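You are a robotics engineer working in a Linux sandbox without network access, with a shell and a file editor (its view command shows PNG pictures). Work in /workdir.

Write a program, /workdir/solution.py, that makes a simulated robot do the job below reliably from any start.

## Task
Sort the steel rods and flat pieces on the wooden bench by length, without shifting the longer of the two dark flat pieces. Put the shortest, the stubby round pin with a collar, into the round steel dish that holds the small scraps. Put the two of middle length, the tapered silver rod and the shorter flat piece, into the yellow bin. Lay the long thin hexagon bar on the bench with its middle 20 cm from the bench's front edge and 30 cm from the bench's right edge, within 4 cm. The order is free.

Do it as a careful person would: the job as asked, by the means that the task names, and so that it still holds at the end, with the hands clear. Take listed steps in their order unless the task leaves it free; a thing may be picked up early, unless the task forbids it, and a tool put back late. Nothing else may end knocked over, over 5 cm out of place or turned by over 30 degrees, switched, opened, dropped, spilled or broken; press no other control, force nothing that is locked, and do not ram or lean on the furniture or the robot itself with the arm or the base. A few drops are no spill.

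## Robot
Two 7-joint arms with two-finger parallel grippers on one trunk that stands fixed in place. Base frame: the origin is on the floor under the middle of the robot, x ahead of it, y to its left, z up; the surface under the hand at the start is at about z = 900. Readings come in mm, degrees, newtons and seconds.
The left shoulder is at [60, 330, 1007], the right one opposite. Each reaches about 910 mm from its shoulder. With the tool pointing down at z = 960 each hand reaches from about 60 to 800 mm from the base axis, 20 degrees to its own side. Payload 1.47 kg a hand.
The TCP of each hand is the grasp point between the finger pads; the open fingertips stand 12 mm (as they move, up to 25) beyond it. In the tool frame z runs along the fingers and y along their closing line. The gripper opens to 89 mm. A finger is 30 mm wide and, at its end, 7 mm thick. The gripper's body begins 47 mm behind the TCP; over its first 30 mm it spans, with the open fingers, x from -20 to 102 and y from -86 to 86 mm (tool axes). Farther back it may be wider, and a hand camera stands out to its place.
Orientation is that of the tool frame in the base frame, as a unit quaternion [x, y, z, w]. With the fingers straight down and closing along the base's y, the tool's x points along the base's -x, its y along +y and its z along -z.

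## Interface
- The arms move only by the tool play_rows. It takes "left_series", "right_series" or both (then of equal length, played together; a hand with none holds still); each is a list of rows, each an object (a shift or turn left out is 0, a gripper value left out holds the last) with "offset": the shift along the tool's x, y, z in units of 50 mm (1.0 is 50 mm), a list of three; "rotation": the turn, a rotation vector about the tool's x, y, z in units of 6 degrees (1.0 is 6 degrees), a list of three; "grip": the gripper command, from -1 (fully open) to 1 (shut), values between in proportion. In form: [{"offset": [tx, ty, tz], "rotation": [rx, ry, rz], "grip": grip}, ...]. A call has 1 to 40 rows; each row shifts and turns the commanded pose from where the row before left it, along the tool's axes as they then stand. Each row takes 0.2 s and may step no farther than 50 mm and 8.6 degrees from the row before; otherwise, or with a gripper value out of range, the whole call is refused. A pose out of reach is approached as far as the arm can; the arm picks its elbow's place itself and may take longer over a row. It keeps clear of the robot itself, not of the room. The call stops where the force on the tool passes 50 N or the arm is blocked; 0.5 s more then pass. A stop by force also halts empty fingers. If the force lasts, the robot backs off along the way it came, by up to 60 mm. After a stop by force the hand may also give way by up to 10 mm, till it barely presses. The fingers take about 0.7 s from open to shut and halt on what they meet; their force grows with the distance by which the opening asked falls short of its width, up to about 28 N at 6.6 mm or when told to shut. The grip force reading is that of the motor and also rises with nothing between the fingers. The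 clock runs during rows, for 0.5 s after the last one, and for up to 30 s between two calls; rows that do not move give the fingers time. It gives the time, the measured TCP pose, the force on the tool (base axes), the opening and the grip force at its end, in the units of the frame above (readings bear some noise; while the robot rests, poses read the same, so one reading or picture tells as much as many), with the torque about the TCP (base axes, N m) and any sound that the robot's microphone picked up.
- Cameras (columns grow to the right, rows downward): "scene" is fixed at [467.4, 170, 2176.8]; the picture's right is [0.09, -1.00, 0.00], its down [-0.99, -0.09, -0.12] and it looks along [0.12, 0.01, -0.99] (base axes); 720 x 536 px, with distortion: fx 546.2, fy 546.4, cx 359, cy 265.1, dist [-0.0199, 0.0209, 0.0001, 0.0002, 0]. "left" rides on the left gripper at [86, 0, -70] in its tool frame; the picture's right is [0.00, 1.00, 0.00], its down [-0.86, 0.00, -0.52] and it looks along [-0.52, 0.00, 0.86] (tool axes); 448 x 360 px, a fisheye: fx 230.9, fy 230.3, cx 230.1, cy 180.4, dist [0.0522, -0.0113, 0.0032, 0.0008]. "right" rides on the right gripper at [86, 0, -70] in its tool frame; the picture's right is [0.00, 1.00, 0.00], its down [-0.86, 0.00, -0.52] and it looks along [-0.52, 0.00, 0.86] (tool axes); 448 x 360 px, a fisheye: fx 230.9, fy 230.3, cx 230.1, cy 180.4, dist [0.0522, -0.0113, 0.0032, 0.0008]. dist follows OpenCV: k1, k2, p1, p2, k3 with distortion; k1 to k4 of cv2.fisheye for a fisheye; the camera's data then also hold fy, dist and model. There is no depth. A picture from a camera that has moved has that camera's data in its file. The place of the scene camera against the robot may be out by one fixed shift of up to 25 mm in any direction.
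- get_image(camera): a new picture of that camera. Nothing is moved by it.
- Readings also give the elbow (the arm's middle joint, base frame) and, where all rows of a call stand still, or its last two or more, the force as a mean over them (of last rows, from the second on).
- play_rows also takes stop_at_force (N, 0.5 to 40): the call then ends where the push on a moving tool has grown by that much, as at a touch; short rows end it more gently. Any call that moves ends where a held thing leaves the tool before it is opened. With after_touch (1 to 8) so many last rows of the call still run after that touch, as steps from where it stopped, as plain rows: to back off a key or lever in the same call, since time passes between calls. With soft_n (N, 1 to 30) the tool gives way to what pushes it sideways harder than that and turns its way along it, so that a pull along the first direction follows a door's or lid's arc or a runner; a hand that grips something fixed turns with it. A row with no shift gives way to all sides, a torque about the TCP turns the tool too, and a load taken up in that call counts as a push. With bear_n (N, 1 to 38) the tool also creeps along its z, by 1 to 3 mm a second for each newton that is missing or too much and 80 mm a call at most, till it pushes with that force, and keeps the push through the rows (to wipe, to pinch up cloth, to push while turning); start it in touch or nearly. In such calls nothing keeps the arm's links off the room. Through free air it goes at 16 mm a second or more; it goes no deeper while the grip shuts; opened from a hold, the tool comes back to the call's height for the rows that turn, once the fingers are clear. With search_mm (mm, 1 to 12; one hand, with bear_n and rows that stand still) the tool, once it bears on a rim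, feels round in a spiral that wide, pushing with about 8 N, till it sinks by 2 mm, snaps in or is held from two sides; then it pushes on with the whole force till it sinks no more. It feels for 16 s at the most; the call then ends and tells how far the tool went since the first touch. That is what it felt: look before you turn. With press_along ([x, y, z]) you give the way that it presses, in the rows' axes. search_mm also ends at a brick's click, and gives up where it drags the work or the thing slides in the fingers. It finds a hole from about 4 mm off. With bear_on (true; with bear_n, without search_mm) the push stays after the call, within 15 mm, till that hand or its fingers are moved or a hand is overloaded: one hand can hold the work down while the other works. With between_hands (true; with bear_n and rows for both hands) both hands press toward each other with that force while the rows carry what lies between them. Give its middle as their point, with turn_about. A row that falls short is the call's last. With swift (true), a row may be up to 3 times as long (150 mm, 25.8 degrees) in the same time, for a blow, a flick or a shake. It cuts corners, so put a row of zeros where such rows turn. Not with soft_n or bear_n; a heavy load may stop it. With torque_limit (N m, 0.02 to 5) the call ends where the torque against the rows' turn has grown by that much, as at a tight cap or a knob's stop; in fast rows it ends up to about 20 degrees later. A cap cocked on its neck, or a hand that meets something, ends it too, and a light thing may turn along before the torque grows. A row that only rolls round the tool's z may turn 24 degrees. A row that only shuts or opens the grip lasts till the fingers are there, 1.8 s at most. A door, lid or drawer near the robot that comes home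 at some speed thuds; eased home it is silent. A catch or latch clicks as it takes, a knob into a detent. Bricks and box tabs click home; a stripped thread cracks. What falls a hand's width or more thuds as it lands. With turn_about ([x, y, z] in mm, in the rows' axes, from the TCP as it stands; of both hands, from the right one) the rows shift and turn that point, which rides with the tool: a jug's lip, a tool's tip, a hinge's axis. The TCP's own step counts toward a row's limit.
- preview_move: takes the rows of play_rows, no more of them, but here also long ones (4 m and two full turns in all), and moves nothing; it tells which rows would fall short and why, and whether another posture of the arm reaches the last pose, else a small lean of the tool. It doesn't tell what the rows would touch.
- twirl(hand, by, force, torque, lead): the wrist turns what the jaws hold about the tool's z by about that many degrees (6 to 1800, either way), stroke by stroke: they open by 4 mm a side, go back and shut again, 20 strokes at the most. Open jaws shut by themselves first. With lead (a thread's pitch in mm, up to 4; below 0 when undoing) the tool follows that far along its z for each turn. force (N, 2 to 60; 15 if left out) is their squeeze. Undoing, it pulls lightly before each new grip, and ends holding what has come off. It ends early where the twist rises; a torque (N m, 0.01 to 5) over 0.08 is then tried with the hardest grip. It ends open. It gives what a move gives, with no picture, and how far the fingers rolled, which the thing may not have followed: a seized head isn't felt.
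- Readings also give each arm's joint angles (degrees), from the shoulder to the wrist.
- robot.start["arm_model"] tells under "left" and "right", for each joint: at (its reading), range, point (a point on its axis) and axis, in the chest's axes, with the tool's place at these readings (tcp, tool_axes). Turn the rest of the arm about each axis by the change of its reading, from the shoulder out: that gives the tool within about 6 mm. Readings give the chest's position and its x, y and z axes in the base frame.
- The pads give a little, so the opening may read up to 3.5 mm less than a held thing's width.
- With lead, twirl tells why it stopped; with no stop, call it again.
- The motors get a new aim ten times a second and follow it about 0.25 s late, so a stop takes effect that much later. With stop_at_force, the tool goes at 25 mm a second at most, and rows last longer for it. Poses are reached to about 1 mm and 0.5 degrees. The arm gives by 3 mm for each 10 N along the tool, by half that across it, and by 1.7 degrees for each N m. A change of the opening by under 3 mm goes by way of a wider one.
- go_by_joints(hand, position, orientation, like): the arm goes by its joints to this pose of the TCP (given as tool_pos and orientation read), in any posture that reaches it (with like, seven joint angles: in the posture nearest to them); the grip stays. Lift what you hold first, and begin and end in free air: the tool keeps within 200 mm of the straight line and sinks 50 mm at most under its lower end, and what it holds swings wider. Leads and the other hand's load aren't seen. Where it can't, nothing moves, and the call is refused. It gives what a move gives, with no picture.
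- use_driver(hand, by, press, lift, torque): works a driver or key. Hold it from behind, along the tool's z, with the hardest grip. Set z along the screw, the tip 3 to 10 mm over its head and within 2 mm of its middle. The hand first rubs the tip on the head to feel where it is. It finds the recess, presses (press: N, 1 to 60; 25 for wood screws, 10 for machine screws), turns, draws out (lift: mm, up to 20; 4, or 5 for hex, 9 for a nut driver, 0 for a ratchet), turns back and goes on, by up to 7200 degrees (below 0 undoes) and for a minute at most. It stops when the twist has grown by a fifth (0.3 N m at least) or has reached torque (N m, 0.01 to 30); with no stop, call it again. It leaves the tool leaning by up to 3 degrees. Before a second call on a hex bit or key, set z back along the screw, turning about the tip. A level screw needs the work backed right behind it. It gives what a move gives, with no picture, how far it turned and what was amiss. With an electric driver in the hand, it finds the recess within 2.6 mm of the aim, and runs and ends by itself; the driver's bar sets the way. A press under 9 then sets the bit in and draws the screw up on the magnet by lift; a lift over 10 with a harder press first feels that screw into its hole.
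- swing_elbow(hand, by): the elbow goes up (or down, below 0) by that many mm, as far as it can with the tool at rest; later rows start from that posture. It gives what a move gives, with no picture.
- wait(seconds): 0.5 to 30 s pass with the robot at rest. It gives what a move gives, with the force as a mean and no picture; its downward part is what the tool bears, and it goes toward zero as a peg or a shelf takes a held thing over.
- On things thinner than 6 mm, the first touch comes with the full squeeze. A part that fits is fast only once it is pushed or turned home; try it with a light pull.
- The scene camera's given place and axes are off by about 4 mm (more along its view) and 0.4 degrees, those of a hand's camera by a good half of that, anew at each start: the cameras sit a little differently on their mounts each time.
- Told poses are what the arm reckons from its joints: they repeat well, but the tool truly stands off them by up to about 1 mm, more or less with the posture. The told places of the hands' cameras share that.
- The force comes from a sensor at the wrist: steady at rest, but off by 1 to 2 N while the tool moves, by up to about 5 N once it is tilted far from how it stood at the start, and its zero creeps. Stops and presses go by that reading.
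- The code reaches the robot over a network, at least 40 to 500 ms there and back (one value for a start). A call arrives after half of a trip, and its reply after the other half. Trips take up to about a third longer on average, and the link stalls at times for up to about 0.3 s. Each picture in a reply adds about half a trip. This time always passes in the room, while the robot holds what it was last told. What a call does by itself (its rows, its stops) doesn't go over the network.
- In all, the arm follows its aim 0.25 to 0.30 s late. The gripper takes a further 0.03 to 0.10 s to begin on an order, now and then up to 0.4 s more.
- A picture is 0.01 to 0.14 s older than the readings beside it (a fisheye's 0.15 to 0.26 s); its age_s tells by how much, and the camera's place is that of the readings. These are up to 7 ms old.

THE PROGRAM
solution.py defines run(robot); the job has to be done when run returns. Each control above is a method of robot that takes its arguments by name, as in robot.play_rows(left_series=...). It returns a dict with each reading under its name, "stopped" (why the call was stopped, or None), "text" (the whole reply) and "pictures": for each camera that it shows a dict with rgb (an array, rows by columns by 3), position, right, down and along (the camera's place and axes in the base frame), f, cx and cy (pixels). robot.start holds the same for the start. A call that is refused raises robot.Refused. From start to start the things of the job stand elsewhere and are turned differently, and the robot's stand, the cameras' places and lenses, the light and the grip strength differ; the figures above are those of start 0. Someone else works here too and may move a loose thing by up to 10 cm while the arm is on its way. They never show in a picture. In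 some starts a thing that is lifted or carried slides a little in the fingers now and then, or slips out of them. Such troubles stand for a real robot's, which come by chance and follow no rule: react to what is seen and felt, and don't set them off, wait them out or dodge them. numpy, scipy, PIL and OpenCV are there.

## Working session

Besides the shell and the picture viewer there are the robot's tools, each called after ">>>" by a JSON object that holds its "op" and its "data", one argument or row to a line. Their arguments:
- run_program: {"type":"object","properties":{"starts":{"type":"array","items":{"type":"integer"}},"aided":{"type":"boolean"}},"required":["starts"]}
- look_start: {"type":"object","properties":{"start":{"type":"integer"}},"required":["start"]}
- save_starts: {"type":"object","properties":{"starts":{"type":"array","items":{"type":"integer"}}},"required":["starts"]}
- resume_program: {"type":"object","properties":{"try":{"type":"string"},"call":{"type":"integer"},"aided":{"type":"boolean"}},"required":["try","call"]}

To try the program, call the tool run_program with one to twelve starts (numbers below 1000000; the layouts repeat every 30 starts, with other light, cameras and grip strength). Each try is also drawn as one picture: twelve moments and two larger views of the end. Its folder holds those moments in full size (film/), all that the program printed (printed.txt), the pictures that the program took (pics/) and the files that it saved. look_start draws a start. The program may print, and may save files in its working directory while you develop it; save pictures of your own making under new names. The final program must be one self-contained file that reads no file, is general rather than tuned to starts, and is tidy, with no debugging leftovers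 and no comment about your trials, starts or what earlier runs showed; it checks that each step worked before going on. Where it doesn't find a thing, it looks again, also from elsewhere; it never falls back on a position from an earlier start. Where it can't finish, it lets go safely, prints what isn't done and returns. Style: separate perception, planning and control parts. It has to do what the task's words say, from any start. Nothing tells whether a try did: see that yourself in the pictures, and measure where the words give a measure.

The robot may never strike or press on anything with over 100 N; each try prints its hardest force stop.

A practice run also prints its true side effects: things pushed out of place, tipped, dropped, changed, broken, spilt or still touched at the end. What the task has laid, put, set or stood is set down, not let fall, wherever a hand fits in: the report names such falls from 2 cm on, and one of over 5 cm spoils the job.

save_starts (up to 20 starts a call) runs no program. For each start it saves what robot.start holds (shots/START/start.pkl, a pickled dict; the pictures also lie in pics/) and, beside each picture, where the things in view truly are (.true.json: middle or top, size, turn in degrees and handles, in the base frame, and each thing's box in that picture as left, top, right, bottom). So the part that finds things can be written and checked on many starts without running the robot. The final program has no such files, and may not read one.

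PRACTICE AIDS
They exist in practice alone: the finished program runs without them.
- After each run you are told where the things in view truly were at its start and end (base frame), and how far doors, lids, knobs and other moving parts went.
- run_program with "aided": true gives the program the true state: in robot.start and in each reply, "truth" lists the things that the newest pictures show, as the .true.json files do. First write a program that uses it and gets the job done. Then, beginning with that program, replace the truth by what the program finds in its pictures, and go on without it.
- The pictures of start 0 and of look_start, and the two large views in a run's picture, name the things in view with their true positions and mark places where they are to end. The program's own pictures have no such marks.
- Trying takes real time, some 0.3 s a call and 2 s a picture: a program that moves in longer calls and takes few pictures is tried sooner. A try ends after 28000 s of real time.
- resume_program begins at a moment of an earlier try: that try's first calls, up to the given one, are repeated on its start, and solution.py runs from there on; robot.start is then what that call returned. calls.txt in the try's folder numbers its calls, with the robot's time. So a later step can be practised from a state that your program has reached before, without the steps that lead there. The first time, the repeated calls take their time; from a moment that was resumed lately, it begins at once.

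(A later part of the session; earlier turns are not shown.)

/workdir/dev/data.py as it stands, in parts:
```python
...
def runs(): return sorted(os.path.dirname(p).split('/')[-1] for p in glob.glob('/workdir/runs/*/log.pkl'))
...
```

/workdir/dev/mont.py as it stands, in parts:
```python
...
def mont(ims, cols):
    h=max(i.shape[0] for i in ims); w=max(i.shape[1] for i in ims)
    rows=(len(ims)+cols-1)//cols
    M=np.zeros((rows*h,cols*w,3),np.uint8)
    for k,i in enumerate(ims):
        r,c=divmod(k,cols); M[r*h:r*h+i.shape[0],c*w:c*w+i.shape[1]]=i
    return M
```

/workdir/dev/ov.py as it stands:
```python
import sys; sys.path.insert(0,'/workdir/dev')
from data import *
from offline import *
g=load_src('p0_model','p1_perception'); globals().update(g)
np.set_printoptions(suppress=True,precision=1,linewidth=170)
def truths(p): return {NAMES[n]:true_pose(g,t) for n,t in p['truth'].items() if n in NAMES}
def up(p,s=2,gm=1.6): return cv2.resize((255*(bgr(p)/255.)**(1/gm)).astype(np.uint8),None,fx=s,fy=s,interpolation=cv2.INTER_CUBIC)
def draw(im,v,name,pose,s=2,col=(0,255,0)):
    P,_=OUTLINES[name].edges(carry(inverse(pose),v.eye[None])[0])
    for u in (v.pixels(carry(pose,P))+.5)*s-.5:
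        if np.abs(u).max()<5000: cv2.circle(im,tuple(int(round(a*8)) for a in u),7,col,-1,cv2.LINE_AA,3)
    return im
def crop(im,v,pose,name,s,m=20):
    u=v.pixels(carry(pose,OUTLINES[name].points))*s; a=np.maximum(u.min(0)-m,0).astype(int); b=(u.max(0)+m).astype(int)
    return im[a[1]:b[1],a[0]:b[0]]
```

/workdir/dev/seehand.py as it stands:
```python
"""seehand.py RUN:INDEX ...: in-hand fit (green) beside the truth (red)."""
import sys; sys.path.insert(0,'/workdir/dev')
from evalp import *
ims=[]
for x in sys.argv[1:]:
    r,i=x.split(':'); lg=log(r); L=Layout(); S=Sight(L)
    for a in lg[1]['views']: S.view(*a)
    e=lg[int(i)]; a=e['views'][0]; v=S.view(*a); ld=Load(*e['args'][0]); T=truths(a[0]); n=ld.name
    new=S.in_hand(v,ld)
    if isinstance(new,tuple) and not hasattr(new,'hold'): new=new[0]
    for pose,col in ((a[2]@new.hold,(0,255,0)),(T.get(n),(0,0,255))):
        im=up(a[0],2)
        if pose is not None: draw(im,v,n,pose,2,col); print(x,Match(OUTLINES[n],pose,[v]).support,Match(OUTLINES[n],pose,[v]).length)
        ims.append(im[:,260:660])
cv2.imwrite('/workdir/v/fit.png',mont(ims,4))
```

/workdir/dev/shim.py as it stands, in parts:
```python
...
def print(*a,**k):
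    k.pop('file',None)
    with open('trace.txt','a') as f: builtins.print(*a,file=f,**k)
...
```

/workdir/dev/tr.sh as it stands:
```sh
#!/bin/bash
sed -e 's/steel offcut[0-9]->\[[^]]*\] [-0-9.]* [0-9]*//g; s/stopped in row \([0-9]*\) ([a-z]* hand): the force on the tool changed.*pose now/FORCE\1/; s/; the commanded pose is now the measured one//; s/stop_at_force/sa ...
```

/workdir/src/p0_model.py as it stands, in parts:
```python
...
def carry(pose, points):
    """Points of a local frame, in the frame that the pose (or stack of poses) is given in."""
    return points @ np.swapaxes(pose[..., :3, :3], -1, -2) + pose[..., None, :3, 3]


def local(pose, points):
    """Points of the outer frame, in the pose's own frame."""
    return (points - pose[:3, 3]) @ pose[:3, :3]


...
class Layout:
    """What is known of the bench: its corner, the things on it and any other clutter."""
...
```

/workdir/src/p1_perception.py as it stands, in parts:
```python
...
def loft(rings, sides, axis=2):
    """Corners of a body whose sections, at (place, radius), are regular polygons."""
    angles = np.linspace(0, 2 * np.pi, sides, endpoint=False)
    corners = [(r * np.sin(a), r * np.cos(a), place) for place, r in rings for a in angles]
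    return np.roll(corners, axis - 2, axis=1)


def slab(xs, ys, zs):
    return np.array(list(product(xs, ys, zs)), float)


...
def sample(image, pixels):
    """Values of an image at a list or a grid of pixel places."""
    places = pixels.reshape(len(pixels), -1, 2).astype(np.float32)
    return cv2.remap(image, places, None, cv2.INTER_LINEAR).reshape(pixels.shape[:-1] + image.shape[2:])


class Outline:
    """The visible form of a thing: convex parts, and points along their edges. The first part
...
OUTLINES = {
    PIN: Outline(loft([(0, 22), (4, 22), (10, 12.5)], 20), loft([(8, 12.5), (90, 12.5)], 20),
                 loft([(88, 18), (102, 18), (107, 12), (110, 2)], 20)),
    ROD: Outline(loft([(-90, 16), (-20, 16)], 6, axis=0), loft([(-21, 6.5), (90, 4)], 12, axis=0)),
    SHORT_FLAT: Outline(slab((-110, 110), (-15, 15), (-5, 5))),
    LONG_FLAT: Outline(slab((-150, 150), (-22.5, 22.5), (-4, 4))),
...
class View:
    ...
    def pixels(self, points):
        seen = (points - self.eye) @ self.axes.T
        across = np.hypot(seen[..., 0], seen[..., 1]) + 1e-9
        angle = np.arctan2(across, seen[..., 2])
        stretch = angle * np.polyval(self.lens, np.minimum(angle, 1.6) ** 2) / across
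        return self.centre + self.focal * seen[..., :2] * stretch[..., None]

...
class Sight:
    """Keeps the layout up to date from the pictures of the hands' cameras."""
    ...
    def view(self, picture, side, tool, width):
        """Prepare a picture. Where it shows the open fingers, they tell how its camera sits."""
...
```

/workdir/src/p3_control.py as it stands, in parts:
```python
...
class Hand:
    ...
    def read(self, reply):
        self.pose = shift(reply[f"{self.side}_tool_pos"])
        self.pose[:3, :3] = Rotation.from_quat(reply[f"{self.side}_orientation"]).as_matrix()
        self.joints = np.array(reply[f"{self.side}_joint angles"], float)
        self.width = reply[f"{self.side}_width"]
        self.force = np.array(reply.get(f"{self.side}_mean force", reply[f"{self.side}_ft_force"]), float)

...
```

View /workdir/v/fit.png

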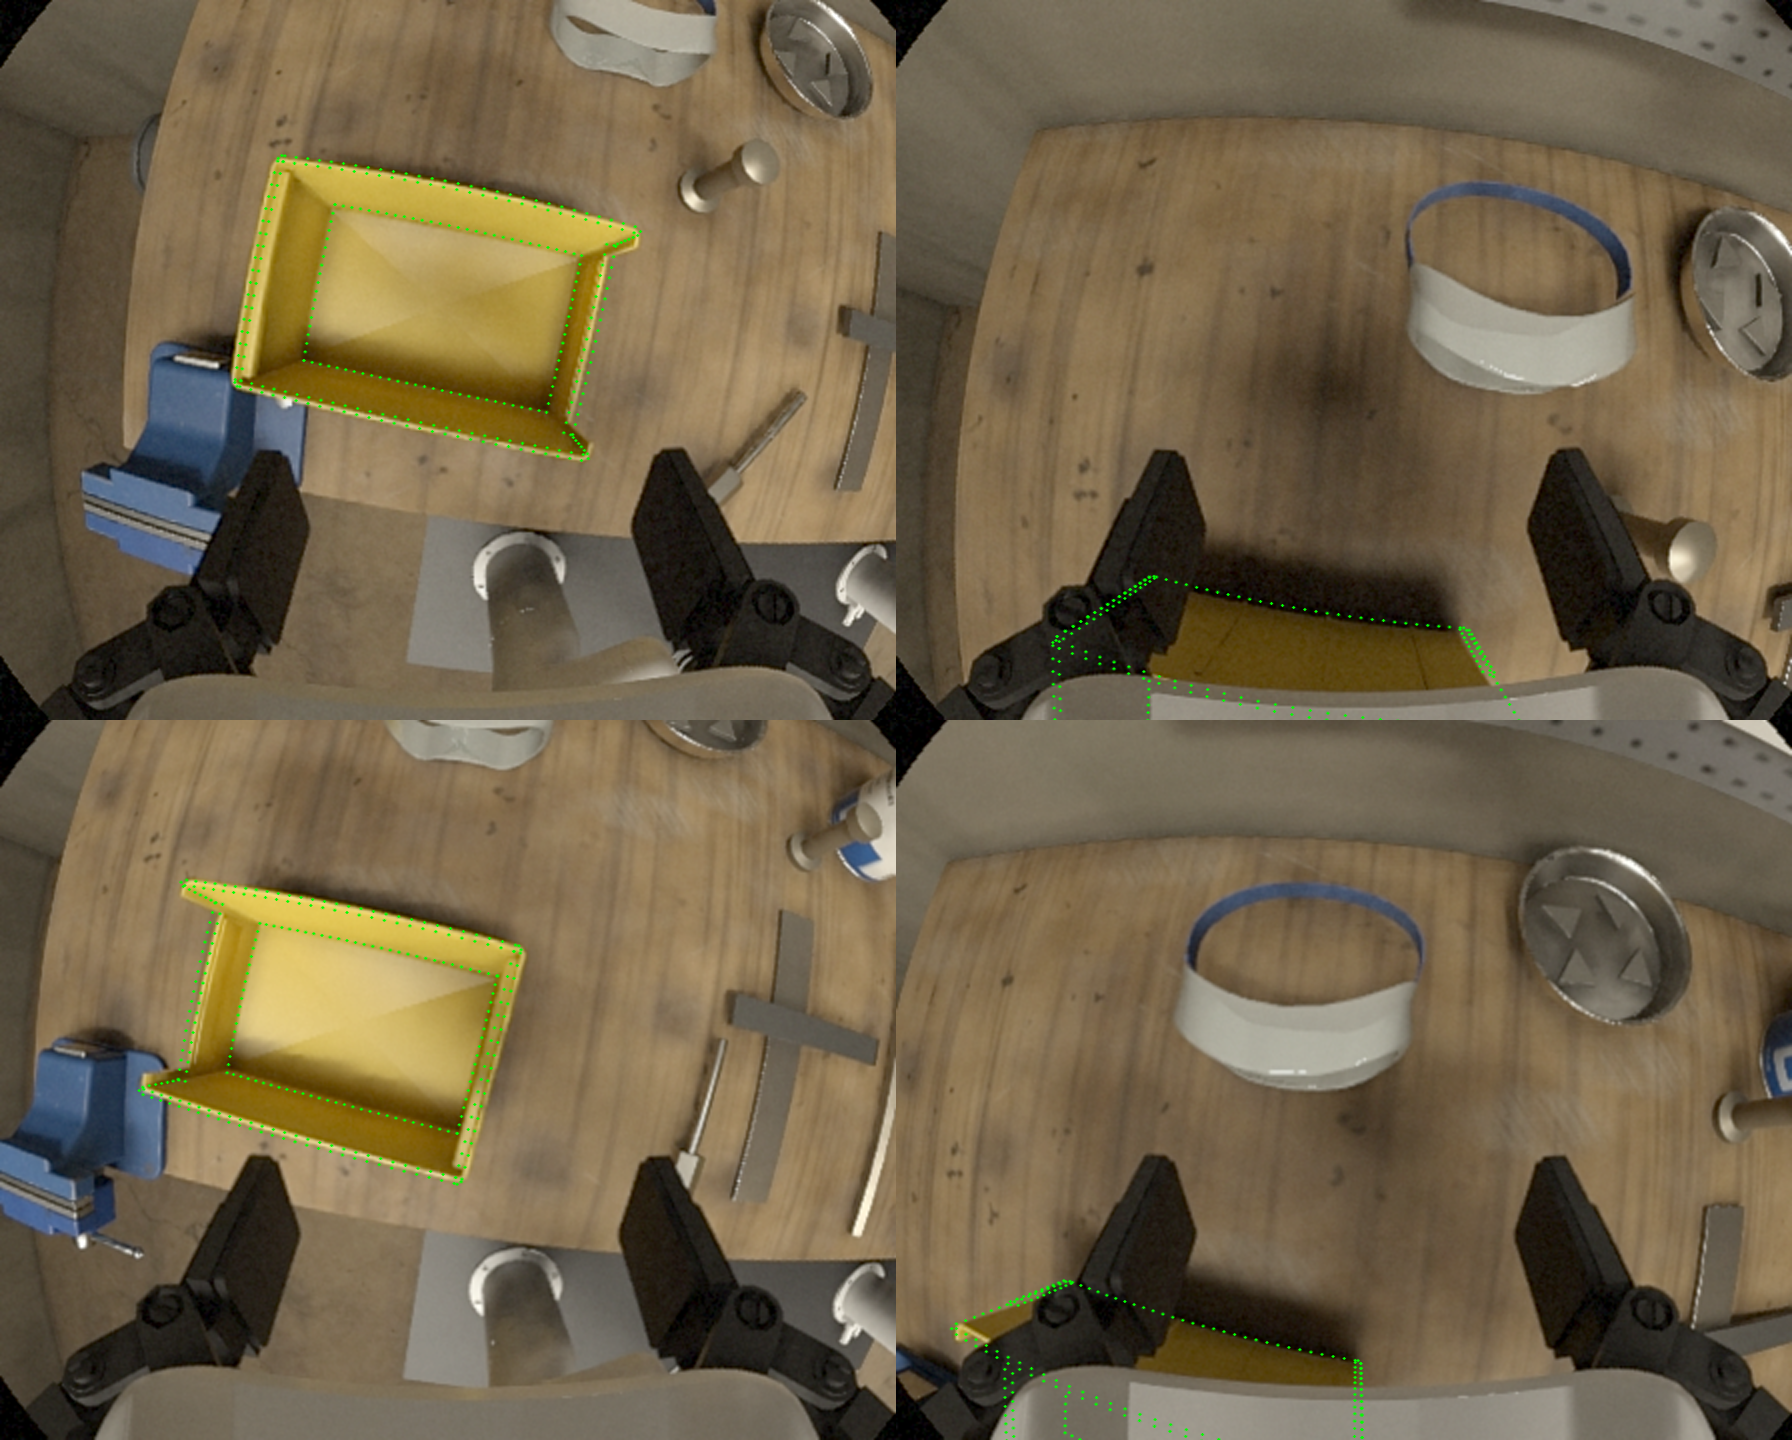

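```bash
cd /workdir; cat > /tmp/a.py <<'EOF'
import sys; sys.path.insert(0,'/workdir/dev')
from evalp import *
ims=[]
for r in ('006_start0','007_start2','008_start11','008_start13','008_start14','007_start6'):
    lg=log(r); L=Layout(); S=Sight(L); vs=[S.view(*a) for a in lg[1]['views']]
    for e in lg:
        if e['what']=='refresh' and BIN in e['args'][0] and e['args'][1][0]==SHORT_FLAT:
            a=e['views'][0]; v=S.view(*a); T=truths(a[0]); im=up(a[0],1); im=cv2.resize(im,None,fx=1.45,fy=1.45,interpolation=cv2.INTER_CUBIC)
            for x in (-114,-110,-104,112):
                P=carry(T[BIN],np.array([[x,y,125 if x<0 else 72] for y in np.arange(-70,71,10.)]))
                for u in (v.pixels(P)+.5)*1.45-.5: cv2.circle(im,tuple(int(round(a)) for a in u),1,(0,0,255),-1)
            ims.append(im); print(r,local(T[BIN],v.eye)); break
cv2.imwrite('v/fit.png',mont(ims,3))
EOF
python /tmp/a.py
```

```text
006_start0 [ 54.4   1.9 305.3]
007_start2 [115.1  -2.4 257. ]
008_start11 [ 57.4  -2.7 307.1]
008_start13 [ 54.5   2.  307.5]
008_start14 [ 57.    1.1 307.7]
007_start6 [ 61.1  -1.7 303.8]
```

View /workdir/v/fit.png

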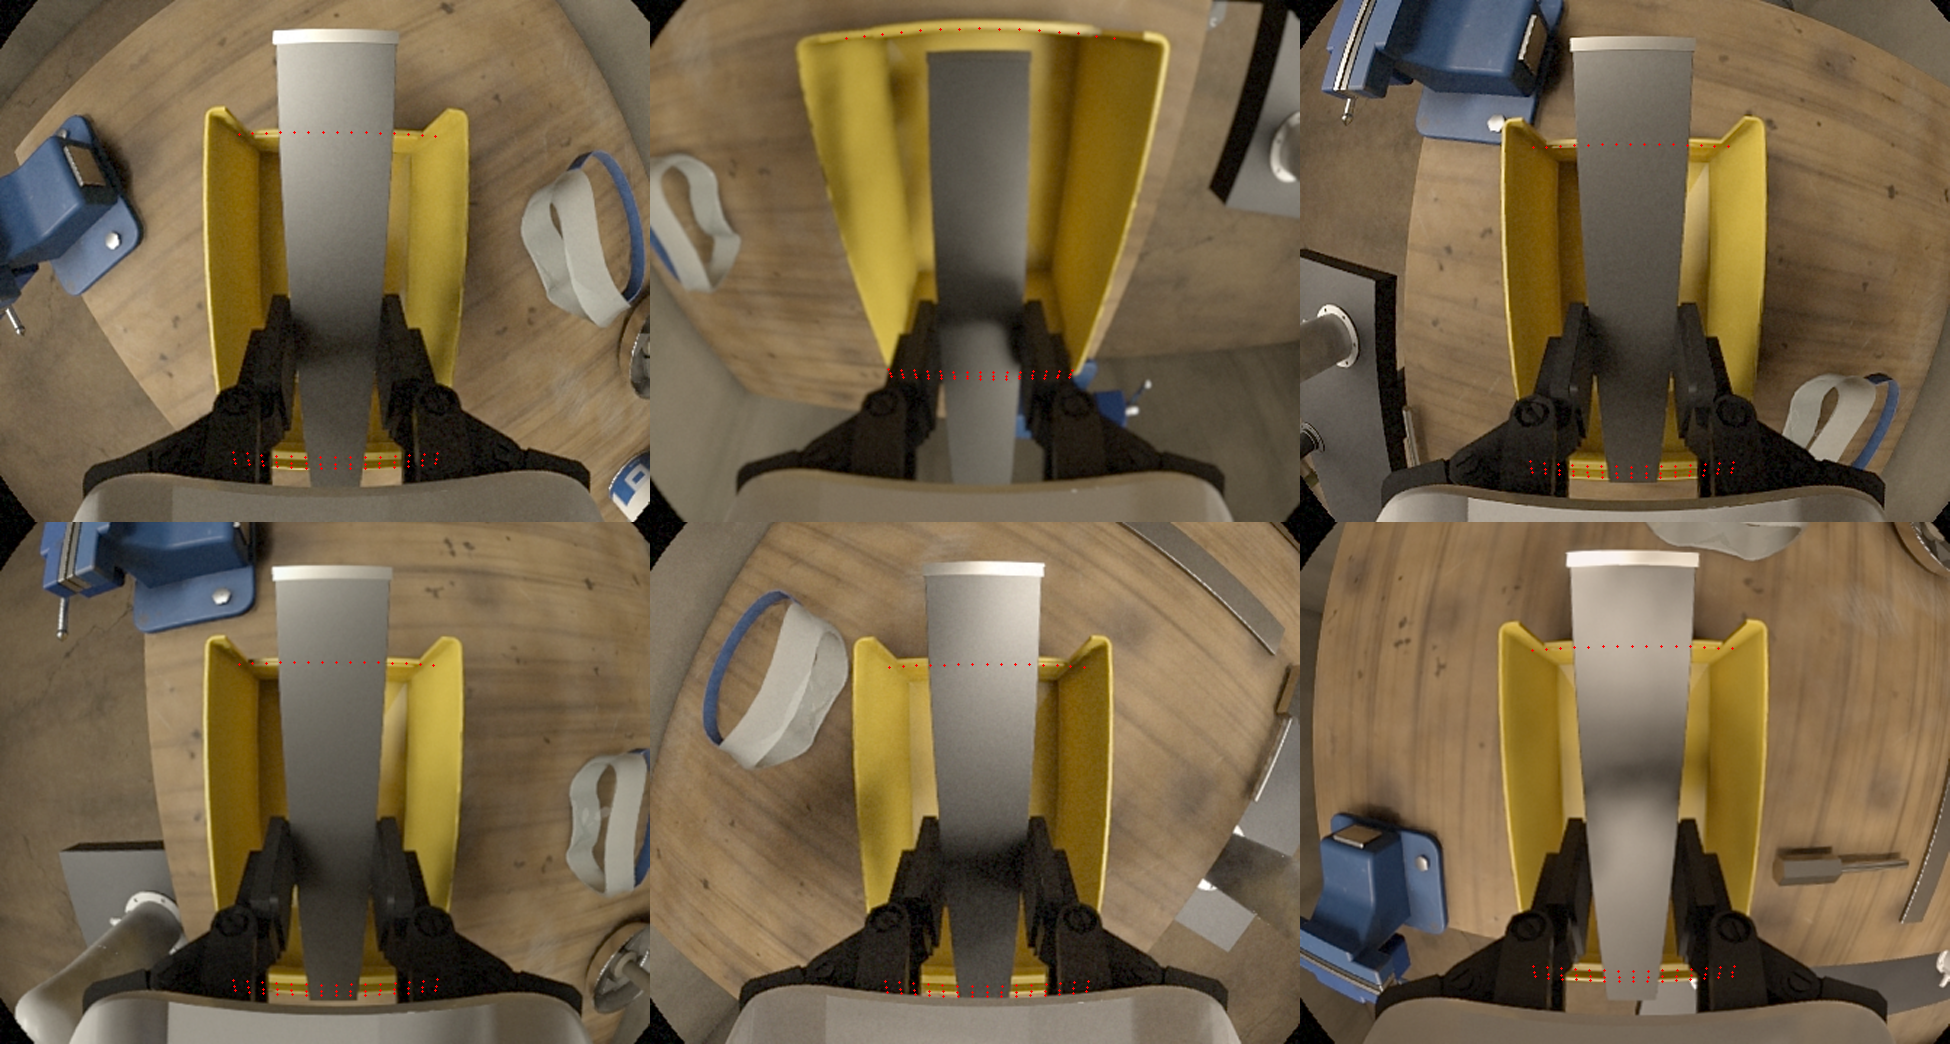

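```bash
cd /workdir; cp src/p1_perception.py /tmp/p1_old.py; python - <<'EOF'
p='src/p1_perception.py'; s=open(p).read()
def rep(a,b):
    global s
    assert s.count(a)==1,(s.count(a),a); s=s.replace(a,b)
rep("""    PIN: Outline(loft([(0, 22), (4, 22), (10, 12.5)], 20), loft([(8, 12.5), (90, 12.5)], 20),
                 loft([(88, 18), (102, 18), (107, 12), (110, 2)], 20)),
    ROD: Outline(loft([(-90, 16), (-20, 16)], 6, axis=0), loft([(-21, 6.5), (90, 4)], 12, axis=0)),
    SHORT_FLAT: Outline(slab((-110, 110), (-15, 15), (-5, 5))),""",
"""    PIN: Outline(loft([(0, 22), (8, 22), (12, 12.5)], 20), loft([(10, 12.5), (90, 12.5)], 20),
                 loft([(88, 18), (103, 18), (107, 11), (109, 2)], 20)),
    ROD: Outline(loft([(-90, 15.5), (-20, 15.5)], 6, axis=0), loft([(-21, 5.6), (90, 4.4)], 12, axis=0)),
    SHORT_FLAT: Outline(slab((-110, 110), (-14.6, 14.6), (-5, 5))),""")
open(p,'w').write(s)
EOF
cat > /tmp/a.py <<'EOF'
import sys; sys.path.insert(0,'/workdir/dev')
from evalp import *
for r in runs():
    for i,e in enumerate(log(r)):
        if e['what']=='in_hand' and e['args'][0][0]==PIN:
            a=e['views'][0]; t=a[0]['truth'].get('locating pin')
            if t:
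                d=local(a[2],np.array(t['centre']))-carry(e['args'][0][1],55*Z[None])[0]
                if t['tilt']>1 or np.linalg.norm(d)>3: print(r,i,t['tilt'],d,'tool tilt',np.degrees(np.arccos(-a[2][2,2])).round())
EOF
python /tmp/a.py
```

```text
007_start5 4 5 [-18.1   0.9  24.8] tool tilt 40.0
008_start8 4 0 [-18.1   1.9  18.1] tool tilt 45.0
008_start9 4 13 [-22.4   0.8  19.6] tool tilt 45.0
008_start9 6 21 [-3.9 -0.1  7. ] tool tilt 45.0
```

```bash
cd /workdir; python dev/seehand.py 007_start5:4 008_start8:4 008_start9:4 008_start9:6; python -c "
import cv2; i=cv2.imread('/workdir/v/fit.png'); cv2.imwrite('/workdir/v/fit.png',cv2.resize(i,None,fx=.75,fy=.75,interpolation=cv2.INTER_AREA))"; dev/tr.sh 008_start9 170 | sed -n '/PLAN collared/,+40p' | head -48
```

```text
007_start5:4 0.8382745099428753 206.2782315755869
007_start5:4 0.11039566812262674 180.94377040121037
008_start8:4 0.8067765119158993 215.5680489229228
008_start8:4 0.40877840472568105 184.54133864730568
008_start9:4 0.6941903761646877 320.4171872109787
008_start9:4 0.058005349179062436 114.72884985587274
008_start9:6 0.04116221782980743 114.81605090078727
008_start9:6 0.31502848965273983 104.89964941627305
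PLAN collared pin left final 3.27 tilt 45
  #30 t43.1 play_ l n1  p[724.2, 162.8, 1111.2] w58.0 F[0, 0.3, 0] q[ 15  14   0  93 -10  34  16] 
  #31 t44.8 go_by l n0  p[692.8, 210.3, 1077.3] w58.0 F[0, 0, 0] q[  5   6   5 109  12  24 -14] 
  #32 t46.4 go_by l n0  p[646.1, 293, 1034.7] w58.0 F[0.1, 0.1, -0.1] q[  0  -2   4 126  38  14 -47] 
  #33 t47.5 play_ l n2  p[696.4, 289.4, 1000.4] w58.0 F[0.1, 0.2, 0.2] q[  0  10   5 117  42  12 -51] 
  #34 picture left
  #35 t52.2 play_ l n17 {'saf': 4.0} p[750.4, 273.1, 943] w58.0 F[0, -0.2, 0] q[  3  25   4 106  48   8 -56] 
  #36 picture left
  #37 t53.6 play_ l n1  p[750.5, 272.8, 942.7] w23.6 F[0.1, 0.1, -0.1] q[  3  25   4 106  48   8 -56] 
  #38 t54.7 wait l n0  p[750.5, 272.8, 942.7] w23.6 F[0.1, 0.1, 0] q[  3  25   4 106  48   8 -56] 
  #39 t56.6 play_ l n6  p[750.7, 273.1, 982.5] w23.6 F[-0.1, 0.1, -4.8] q[  7  21  -1 105  42  12 -49]  locating pin->[758, 270, 965] 65.0 13
  #40 t57.7 wait l n0  p[750.6, 273.1, 982.7] w23.6 F[0, 0.1, -4.6] q[  7  21  -1 105  42  12 -49] 
  #41 picture left
    in hand off [-22.4   0.7  19.6] tilt 13
Trying again: there is no way to set the collared pin down as planned.
  #42 t62.0 play_ l n15  p[637.9, 14.8, 1038.9] w23.6 F[0.3, -0.1, -4.2] q[ 30  10   0 112  21  14 -25]  locating pin->[644, 9, 1017] 46.0 18
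  #43 t65.7 play_ l n15  p[414.6, -168.7, 1087.7] w23.6 F[0, 0.1, -4.2] q[ 45  -2  10 119   1  17  -1]  locating pin->[420, -177, 1062] 27.0 21
  #44 t67.4 play_ l n4  p[415, -167.8, 1017.4] w23.6 F[0.1, 0.1, -4.5] q[ 45   3  10 126  -2   6   1]  locating pin->[420, -176, 992] 27.0 21
  #45 picture left
    in hand off [-3.8 -0.2  7.1] tilt 21
  #46 t68.4 play_ l n1  p[413.4, -166.1, 1024.9] w23.6 F[-0.1, 0.4, -4.4] q[ 45   2  10 126  -1   7   1]  locating pin->[419, -175, 999] 27.0 21
  #47 t70.6 play_ l n8 {'saf': 4.0} p[413.9, -166.5, 989.7] w23.6 F[0.1, 0.3, -4.3] q[ 45   6   9 128  -5   1   4]  locating pin->[419, -175, 964] 27.0 21
  #48 t72.6 play_ l n17 {'saf': 2.5} p[414.5, -166.4, 984.8] w23.6 F[0.1, 0.3, -2.9] q[ 46   6   8 128  -6   0   5] FORCE7 li locating pin->[420, -175, 959] 27.0 21
  #49 t73.8 wait l n0  p[413.9, -166, 984.7] w23.6 F[0.4, 0.1, -3.3] q[ 46   6   8 129  -6   0   5] 
  #50 t74.8 play_ l n1  p[413.9, -166.1, 985.1] w27.2 F[0, 0.1, -0.1] q[ 46   6   8 129  -6   0   5]  locating pin->[447, -213, 935] 33.0 76
  #51 t76.0 play_ l n1  p[413.9, -166, 984.9] w58.3 F[0, 0.3, -0.1] q[ 46   6   8 129  -6   0   5]  locating pin->[452, -221, 920] 36.0 92
  #52 t78.0 play_ l n7  p[379.8, -120, 1036.1] w58.3 F[0, 0, -0.2] q[ 46  -9  10 137   6   7  -4] 
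  #53 picture left
  #54 t79.3 play_ l n1  p[380, -120.2, 1036.2] w88.7 F[0.2, 0.1, -0.4] q[ 46  -9  10 137   6   8  -4] 
  #55 t81.1 go_by l n0  p[399.6, -35, 1117.9] w88.7 F[0, 0.2, -0.4] q[ 48 -20   1 126  -6  40  14] 
  #56 t82.6 go_by l n0  p[377.6, 102.7, 1200.5] w88.7 F[-0.2, 0.3, -0.1] q[ 40 -32   1 116 -11  73  27] 
  #57 picture left
  #58 t85.1 go_by l n0  p[411.3, 264.7, 1199.4] w88.7 F[0, 0.2, -0.2] q[ 12 -38   0 120  -3  74   8] 
  #59 t86.5 go_by l n0  p[376.9, 404.8, 1200.4] w88.7 F[0.2, 0.1, -0.4] q[-17 -45   0 124   5  76 -12] 
  #60 picture left
  #61 t88.2 go_by l n0  p[270, 559.8, 1220.4] w88.7 F[0, 0.3, -0.8] q[-47 -33  -1 107   1  96  -8] 
  #62 t90.7 go_by r n0  p[372.4, -417.9, 1209] w88.7 F[-0.6, 0.9, 0.4] q[-14 -37   0 114  -3  86   4] 
  #63 t92.2 go_by r n0  p[377, -217.2, 1200.4] w88.7 F[-0.6, 0.6, 0.2] q[ 24 -42   0 123  -7  76  16] 
  #64 picture right
  #65 t93.9 go_by r n0  p[408.7, -359, 1197.9] w88.7 F[-0.6, 0.5, 0.3] q[ -5 -39   0 121   1  75  -4] 
  #66 t95.3 go_by r n0  p[376.8, -511.5, 1200.4] w88.7 F[-0.8, 0.7, 0.5] q[-34 -37  -1 119   9  74 -24] 
PLAN collared pin left RELAY 2.41 tilt 0
  #155 t239.4 go_by r n0  p[500.6, -427.4, 1079] w42.5 F[0, 0, 0.4] q[-11  -8  -2 108   0  77  52] 
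  #156 t240.8 go_by r n0  p[395.8, -524.4, 1158.6] w42.5 F[0.1, 0.1, 0.8] q[-31 -20   0 107   1  87  21] 
  #157 t242.9 go_by r n0  p[270.9, -560.2, 1220.1] w42.5 F[-0.3, 0.6, 1] q[-47 -33  -1 107   1  96  -8] 
  #158 t243.9 play_ l n1  p[270, 560, 1220.5] w51.1 F[0.3, 0, -0.2] q[-48 -33   0 107   1  96  -8] 
  #159 t246.4 go_by l n0  p[492.7, 444.1, 1211.3] w51.1 F[0.4, -0.7, -0.5] q[-15  -6   0  84   1  95 -35] 
  #160 t248.1 go_by l n0  p[605.7, 113.7, 1128.5] w51.1 F[0.3, 0, -0.2] q[ 21  24   1  59   0  94 -63] 
```

View /workdir/v/fit.png

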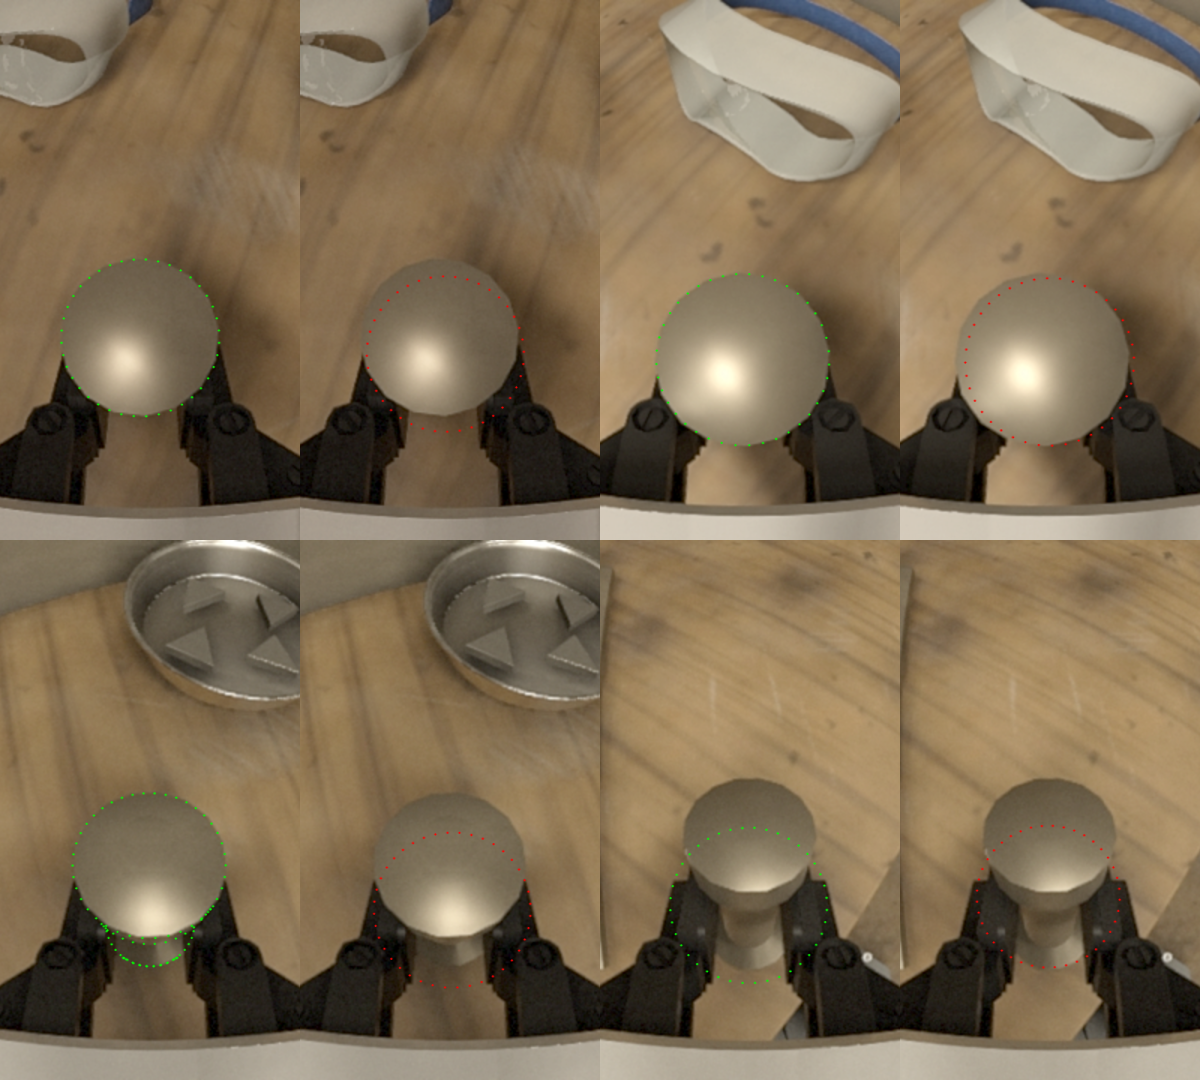

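```bash
cd /workdir; cat runs/*/trace.txt | grep -o "stopped.*\|the held.*\|[a-z ]*left the tool.*" | sed 's/[0-9.]\+/N/g' | cut -c1-130 | sort | uniq -c | sort -rn | head -20; grep -h -B2 -A2 "left the\|no longer" runs/007_start1/trace.txt runs/008_start10/trace.txt | cut -c1-230 | head -50; cat dev/plantest.py; cat > /tmp/a.py <<'EOF'
import sys; sys.path.insert(0,'/workdir/dev')
from evalp import *
for r in runs():
    lg=log(r); L=Layout(); S=Sight(L); vs=[S.view(*a) for a in lg[1]['views']]
    T={}
    for a in lg[1]['views']: T.update(truths(a[0]))
    out=[]
    v=vs[1]; w=v.warmth[(v.open>0)]; blue=w[w<-0.9]; 
    st=[]
    for v in vs:
        for n in (LONG_FLAT,HEX_BAR,ROD):
            u=v.pixels(carry(T[n],np.array([[x,0,4] for x in np.arange(-80,80,5.)]))); ok=sample(v.open,u)>.5
            st+=list(sample(v.warmth,u)[ok])
    print(r,'blue',np.percentile(blue,[10,50,75,90]).round(2).tolist() if len(blue) else None,'steel',np.percentile(st,[1,10,50]).round(2).tolist())
EOF
python /tmp/a.py
```

```text
     19 stopped in row N (left hand): the force on the tool changed by as much as was asked; the commanded pose now l drift pin->[N, N, N]
     15 stopped in row N (left hand): the force on the tool changed by as much as was asked; the commanded pose now l
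      7 stopped in row N (left hand): the force on the tool changed by as much as was asked; the commanded pose now li sawn flat bar->[N, 
      4 stopped in row N (right hand): the force on the tool changed by as much as was asked; the commanded pose now l hexagon bar->[N, -N
      4 stopped in row N (left hand): the force on the tool changed by as much as was asked; the commanded pose now l locating pin->[N, N,
      3 stopped in row N (right hand): the force on the tool changed by as much as was asked; the commanded pose now  hexagon bar->[N, -N,
      2 stopped on its wayN
      2 stopped in row N (right hand): the force on the tool changed by as much as was asked; the commanded pose now  locating pin->[N, N,
      2 stopped (right hand): the held thing left the tool; the commanded pose is now the measured one
      1 stopped in row N (right hand): the held thing left the tool; the commanded pose is now the measured one
      1 stopped in row N (left hand): the held thing left the tool; the commanded pose is now the measured one offcut bin->[N, N, N] N N s
      1 stopped in row N (left hand): the held thing left the tool; the commanded pose is now the measured one locating pin->[N, N, N] -N 
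      1 stopped in row N (left hand): the held thing left the tool; the commanded pose is now the measured one drift pin->[N, N, N] -N N t
      1 stopped in row N (left hand): the held thing left the tool; the commanded pose is now the measured one drift pin->[N, N, N] -N N
      1 stopped in row N (left hand): the force on the tool changed by as much as was asked; the commanded pose now li locating pin->[N, -
      1 stopped in row N (left hand): the force on the tool changed by as much as was asked; the commanded pose now li drift pin->[N, N, N
      1 stopped in row N (left hand): the force on the tool changed by as much as was asked; the commanded pose now li
  #37 t57.8 play_ l n1  p[683.6, 78.4, 943.6] w23.9 F[-0.1, -0.3, 0.2] q[ 27  22  -4 105 -45  22  66] 
  #38 t59.0 wait l n0  p[683.6, 78.4, 943.6] w23.9 F[0.0, -0.2, 0.1] q[ 27  22  -4 105 -45  22  66] 
  #39 t62.0 play_ l n6  p[683.7, 78.3, 981.7] w0.0 F[-0.3, -0.1, 0.2] q[ 26  19  -2 104 -41  27  60] stopped in row 6 (left hand): the held thing left the tool; the commanded pose is now the measured one locating pin->[735.0, 80.0
  #40 t63.3 wait l n0  p[683.6, 78.2, 981.7] w0.0 F[-0.5, 0.0, 0.0] q[ 26  19  -2 104 -41  27  60] 
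Trying again: the collared pin has slipped from the fingers.
--
  #80 t127.2 go_by l n0  p[581.1, 82.7, 1068.8] w29.9 F[0.6, -0.1, -4.8] q[ 31  19  -1  77 -11  82  16] 
  #81 t130.1 play_ l n10  p[566.8, 181.4, 1110.7] w29.9 F[-0.2, 0.0, -4.7] q[ 31   8  -7  87 -17  84  49]  sawn flat bar->[559.0, 183.0, 1081.0] 23.0 17
  #82 t132.4 play_ l n10  p[547.7, 243.2, 1135.5] w0.0 F[-0.2, 0.3, 0.3] q[ 30   0  -9  93 -22  84  72] stopped in row 8 (left hand): the held thing left the tool; the commanded pose is now the measured one offcut bin->[529.0, 266
  #83 t133.6 wait l n0  p[547.6, 243.5, 1136.0] w0.0 F[-0.1, 0.0, 0.0] q[ 30   0  -9  93 -22  84  72] 
Trying again: the shorter flat piece has slipped from the fingers.
--
  #289 t476.4 play_ l n7  p[466.1, 207.2, 1091.6] w31.5 F[0.0, 0.0, -5.4] q[ 23 -10  -6 108  -1  83 -85]  drift pin->[457.0, 166.0, 1075.0] -103.0 60
  #290 t478.3 play_ l n6  p[370.0, 145.9, 1094.8] w31.3 F[0.0, -0.7, -0.7] q[ 26 -23   4 118   1  84 -61]  drift pin->[365.0, 100.0, 918.0] -90.0 60 thud
  #291 t479.5 play_ l n7  p[370.6, 146.2, 1079.7] w0.0 F[0.3, 0.0, -0.3] q[ 26 -23   4 121   1  82 -61] stopped in row 3 (left hand): the held thing left the tool; the commanded pose is now the measured one drift pin->[310.0, 106.
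  #292 t480.7 wait l n0  p[370.3, 146.3, 1080.8] w0.0 F[-0.2, -0.1, -0.2] q[ 26 -23   4 121   1  82 -61] 
the tapered rod has slipped from the fingers.
--
  #349 t577.3 play_ l n7  p[466.0, 205.7, 1095.3] w31.5 F[-0.4, 0.3, -5.8] q[ 18 -10   0 107   0  84 -86]  drift pin->[456.0, 165.0, 1076.0] -104.0 113
  #350 t579.3 play_ l n6  p[369.1, 146.5, 1098.5] w32.4 F[-0.6, -0.3, -0.6] q[ 21 -23   8 118   3  85 -62]  drift pin->[370.0, 105.0, 1061.0] -90.0 118
  #351 t580.5 play_ l n7  p[369.1, 146.2, 1080.4] w0.0 F[0.3, -0.1, -1.1] q[ 21 -23   8 121   3  82 -62] stopped in row 3 (left hand): the held thing left the tool; the commanded pose is now the measured one drift pin->[103.0, 165
  #352 t581.6 wait l n0  p[368.9, 146.5, 1081.0] w0.0 F[-0.2, -0.1, 0.1] q[ 21 -23   8 121   3  82 -62] 
the tapered rod has slipped from the fingers.
import sys; sys.path.insert(0,'/workdir/dev')
from offline import *; import numpy as np
np.set_printoptions(suppress=True,precision=0,linewidth=170)
g=load_src('p0_model','p2_plan'); globals().update(g)
for s in map(int,sys.argv[1:]) if len(sys.argv)>1 else range(30):
    d=start(s); arms={h:Arm(d,h) for h in ('left','right')}; L=true_layout(g,truth(s)); P=Planner(arms,L); out=[]; t=time.time()
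    for n in (PIN,SHORT_FLAT,ROD,HEX_BAR):
        p=P.plan(n)
        if p is None: out.append(f'{n[:3]} NONE'); continue
        pl=P.placing(p.side,p.grasp.load,p.final); T=p.grasp.tool
        out.append(f"{n[:3]} {p.side[0]}{'' if p.final else ' RELAY'} g{p.grasp.cost:.1f} p{pl.cost:.1f} t{np.degrees(np.arccos(-T[2,2])):.0f} w{p.grasp.load.width:.0f}/{p.grasp.opening:.0f}")
        L.poses[n]=pl.path[-1]@p.grasp.load.hold
    print(s,' | '.join(out),f'{time.time()-t:.1f}s',flush=True)
006_start0 blue [-1.71, -1.48, -1.35, -1.16] steel [-0.59, -0.53, -0.35]
007_start1 blue [-1.73, -1.52, -1.37, -1.17] steel [-0.71, -0.51, -0.36]
007_start2 blue [-1.7, -1.48, -1.34, -1.17] steel [-0.62, -0.51, -0.31]
007_start3 blue [-1.66, -1.44, -1.32, -1.15] steel [-0.61, -0.51, -0.36]
007_start4 blue [-1.72, -1.5, -1.36, -1.19] steel [-0.69, -0.49, -0.31]
007_start5 blue [-1.71, -1.47, -1.33, -1.16] steel [-0.63, -0.52, -0.36]
007_start6 blue [-1.7, -1.49, -1.35, -1.15] steel [-0.65, -0.54, -0.35]
008_start1 blue [-1.73, -1.52, -1.37, -1.17] steel [-0.71, -0.52, -0.36]
008_start10 blue [-1.55, -1.31, -1.17, -1.09] steel [-0.79, -0.55, -0.3]
008_start11 blue [-1.75, -1.51, -1.38, -1.22] steel [-0.57, -0.5, -0.33]
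008_start12 blue [-1.72, -1.45, -1.3, -1.18] steel [-0.58, -0.5, -0.29]
008_start13 blue [-1.71, -1.5, -1.36, -1.16] steel [-0.67, -0.55, -0.38]
008_start14 blue [-1.66, -1.43, -1.29, -1.14] steel [-0.58, -0.49, -0.33]
008_start8 blue [-1.66, -1.38, -1.28, -1.13] steel [-0.74, -0.6, -0.36]
008_start9 blue [-1.7, -1.47, -1.35, -1.18] steel [-0.56, -0.48, -0.33]grep: runs/007_start1/trace.txt: No such file or directory
```

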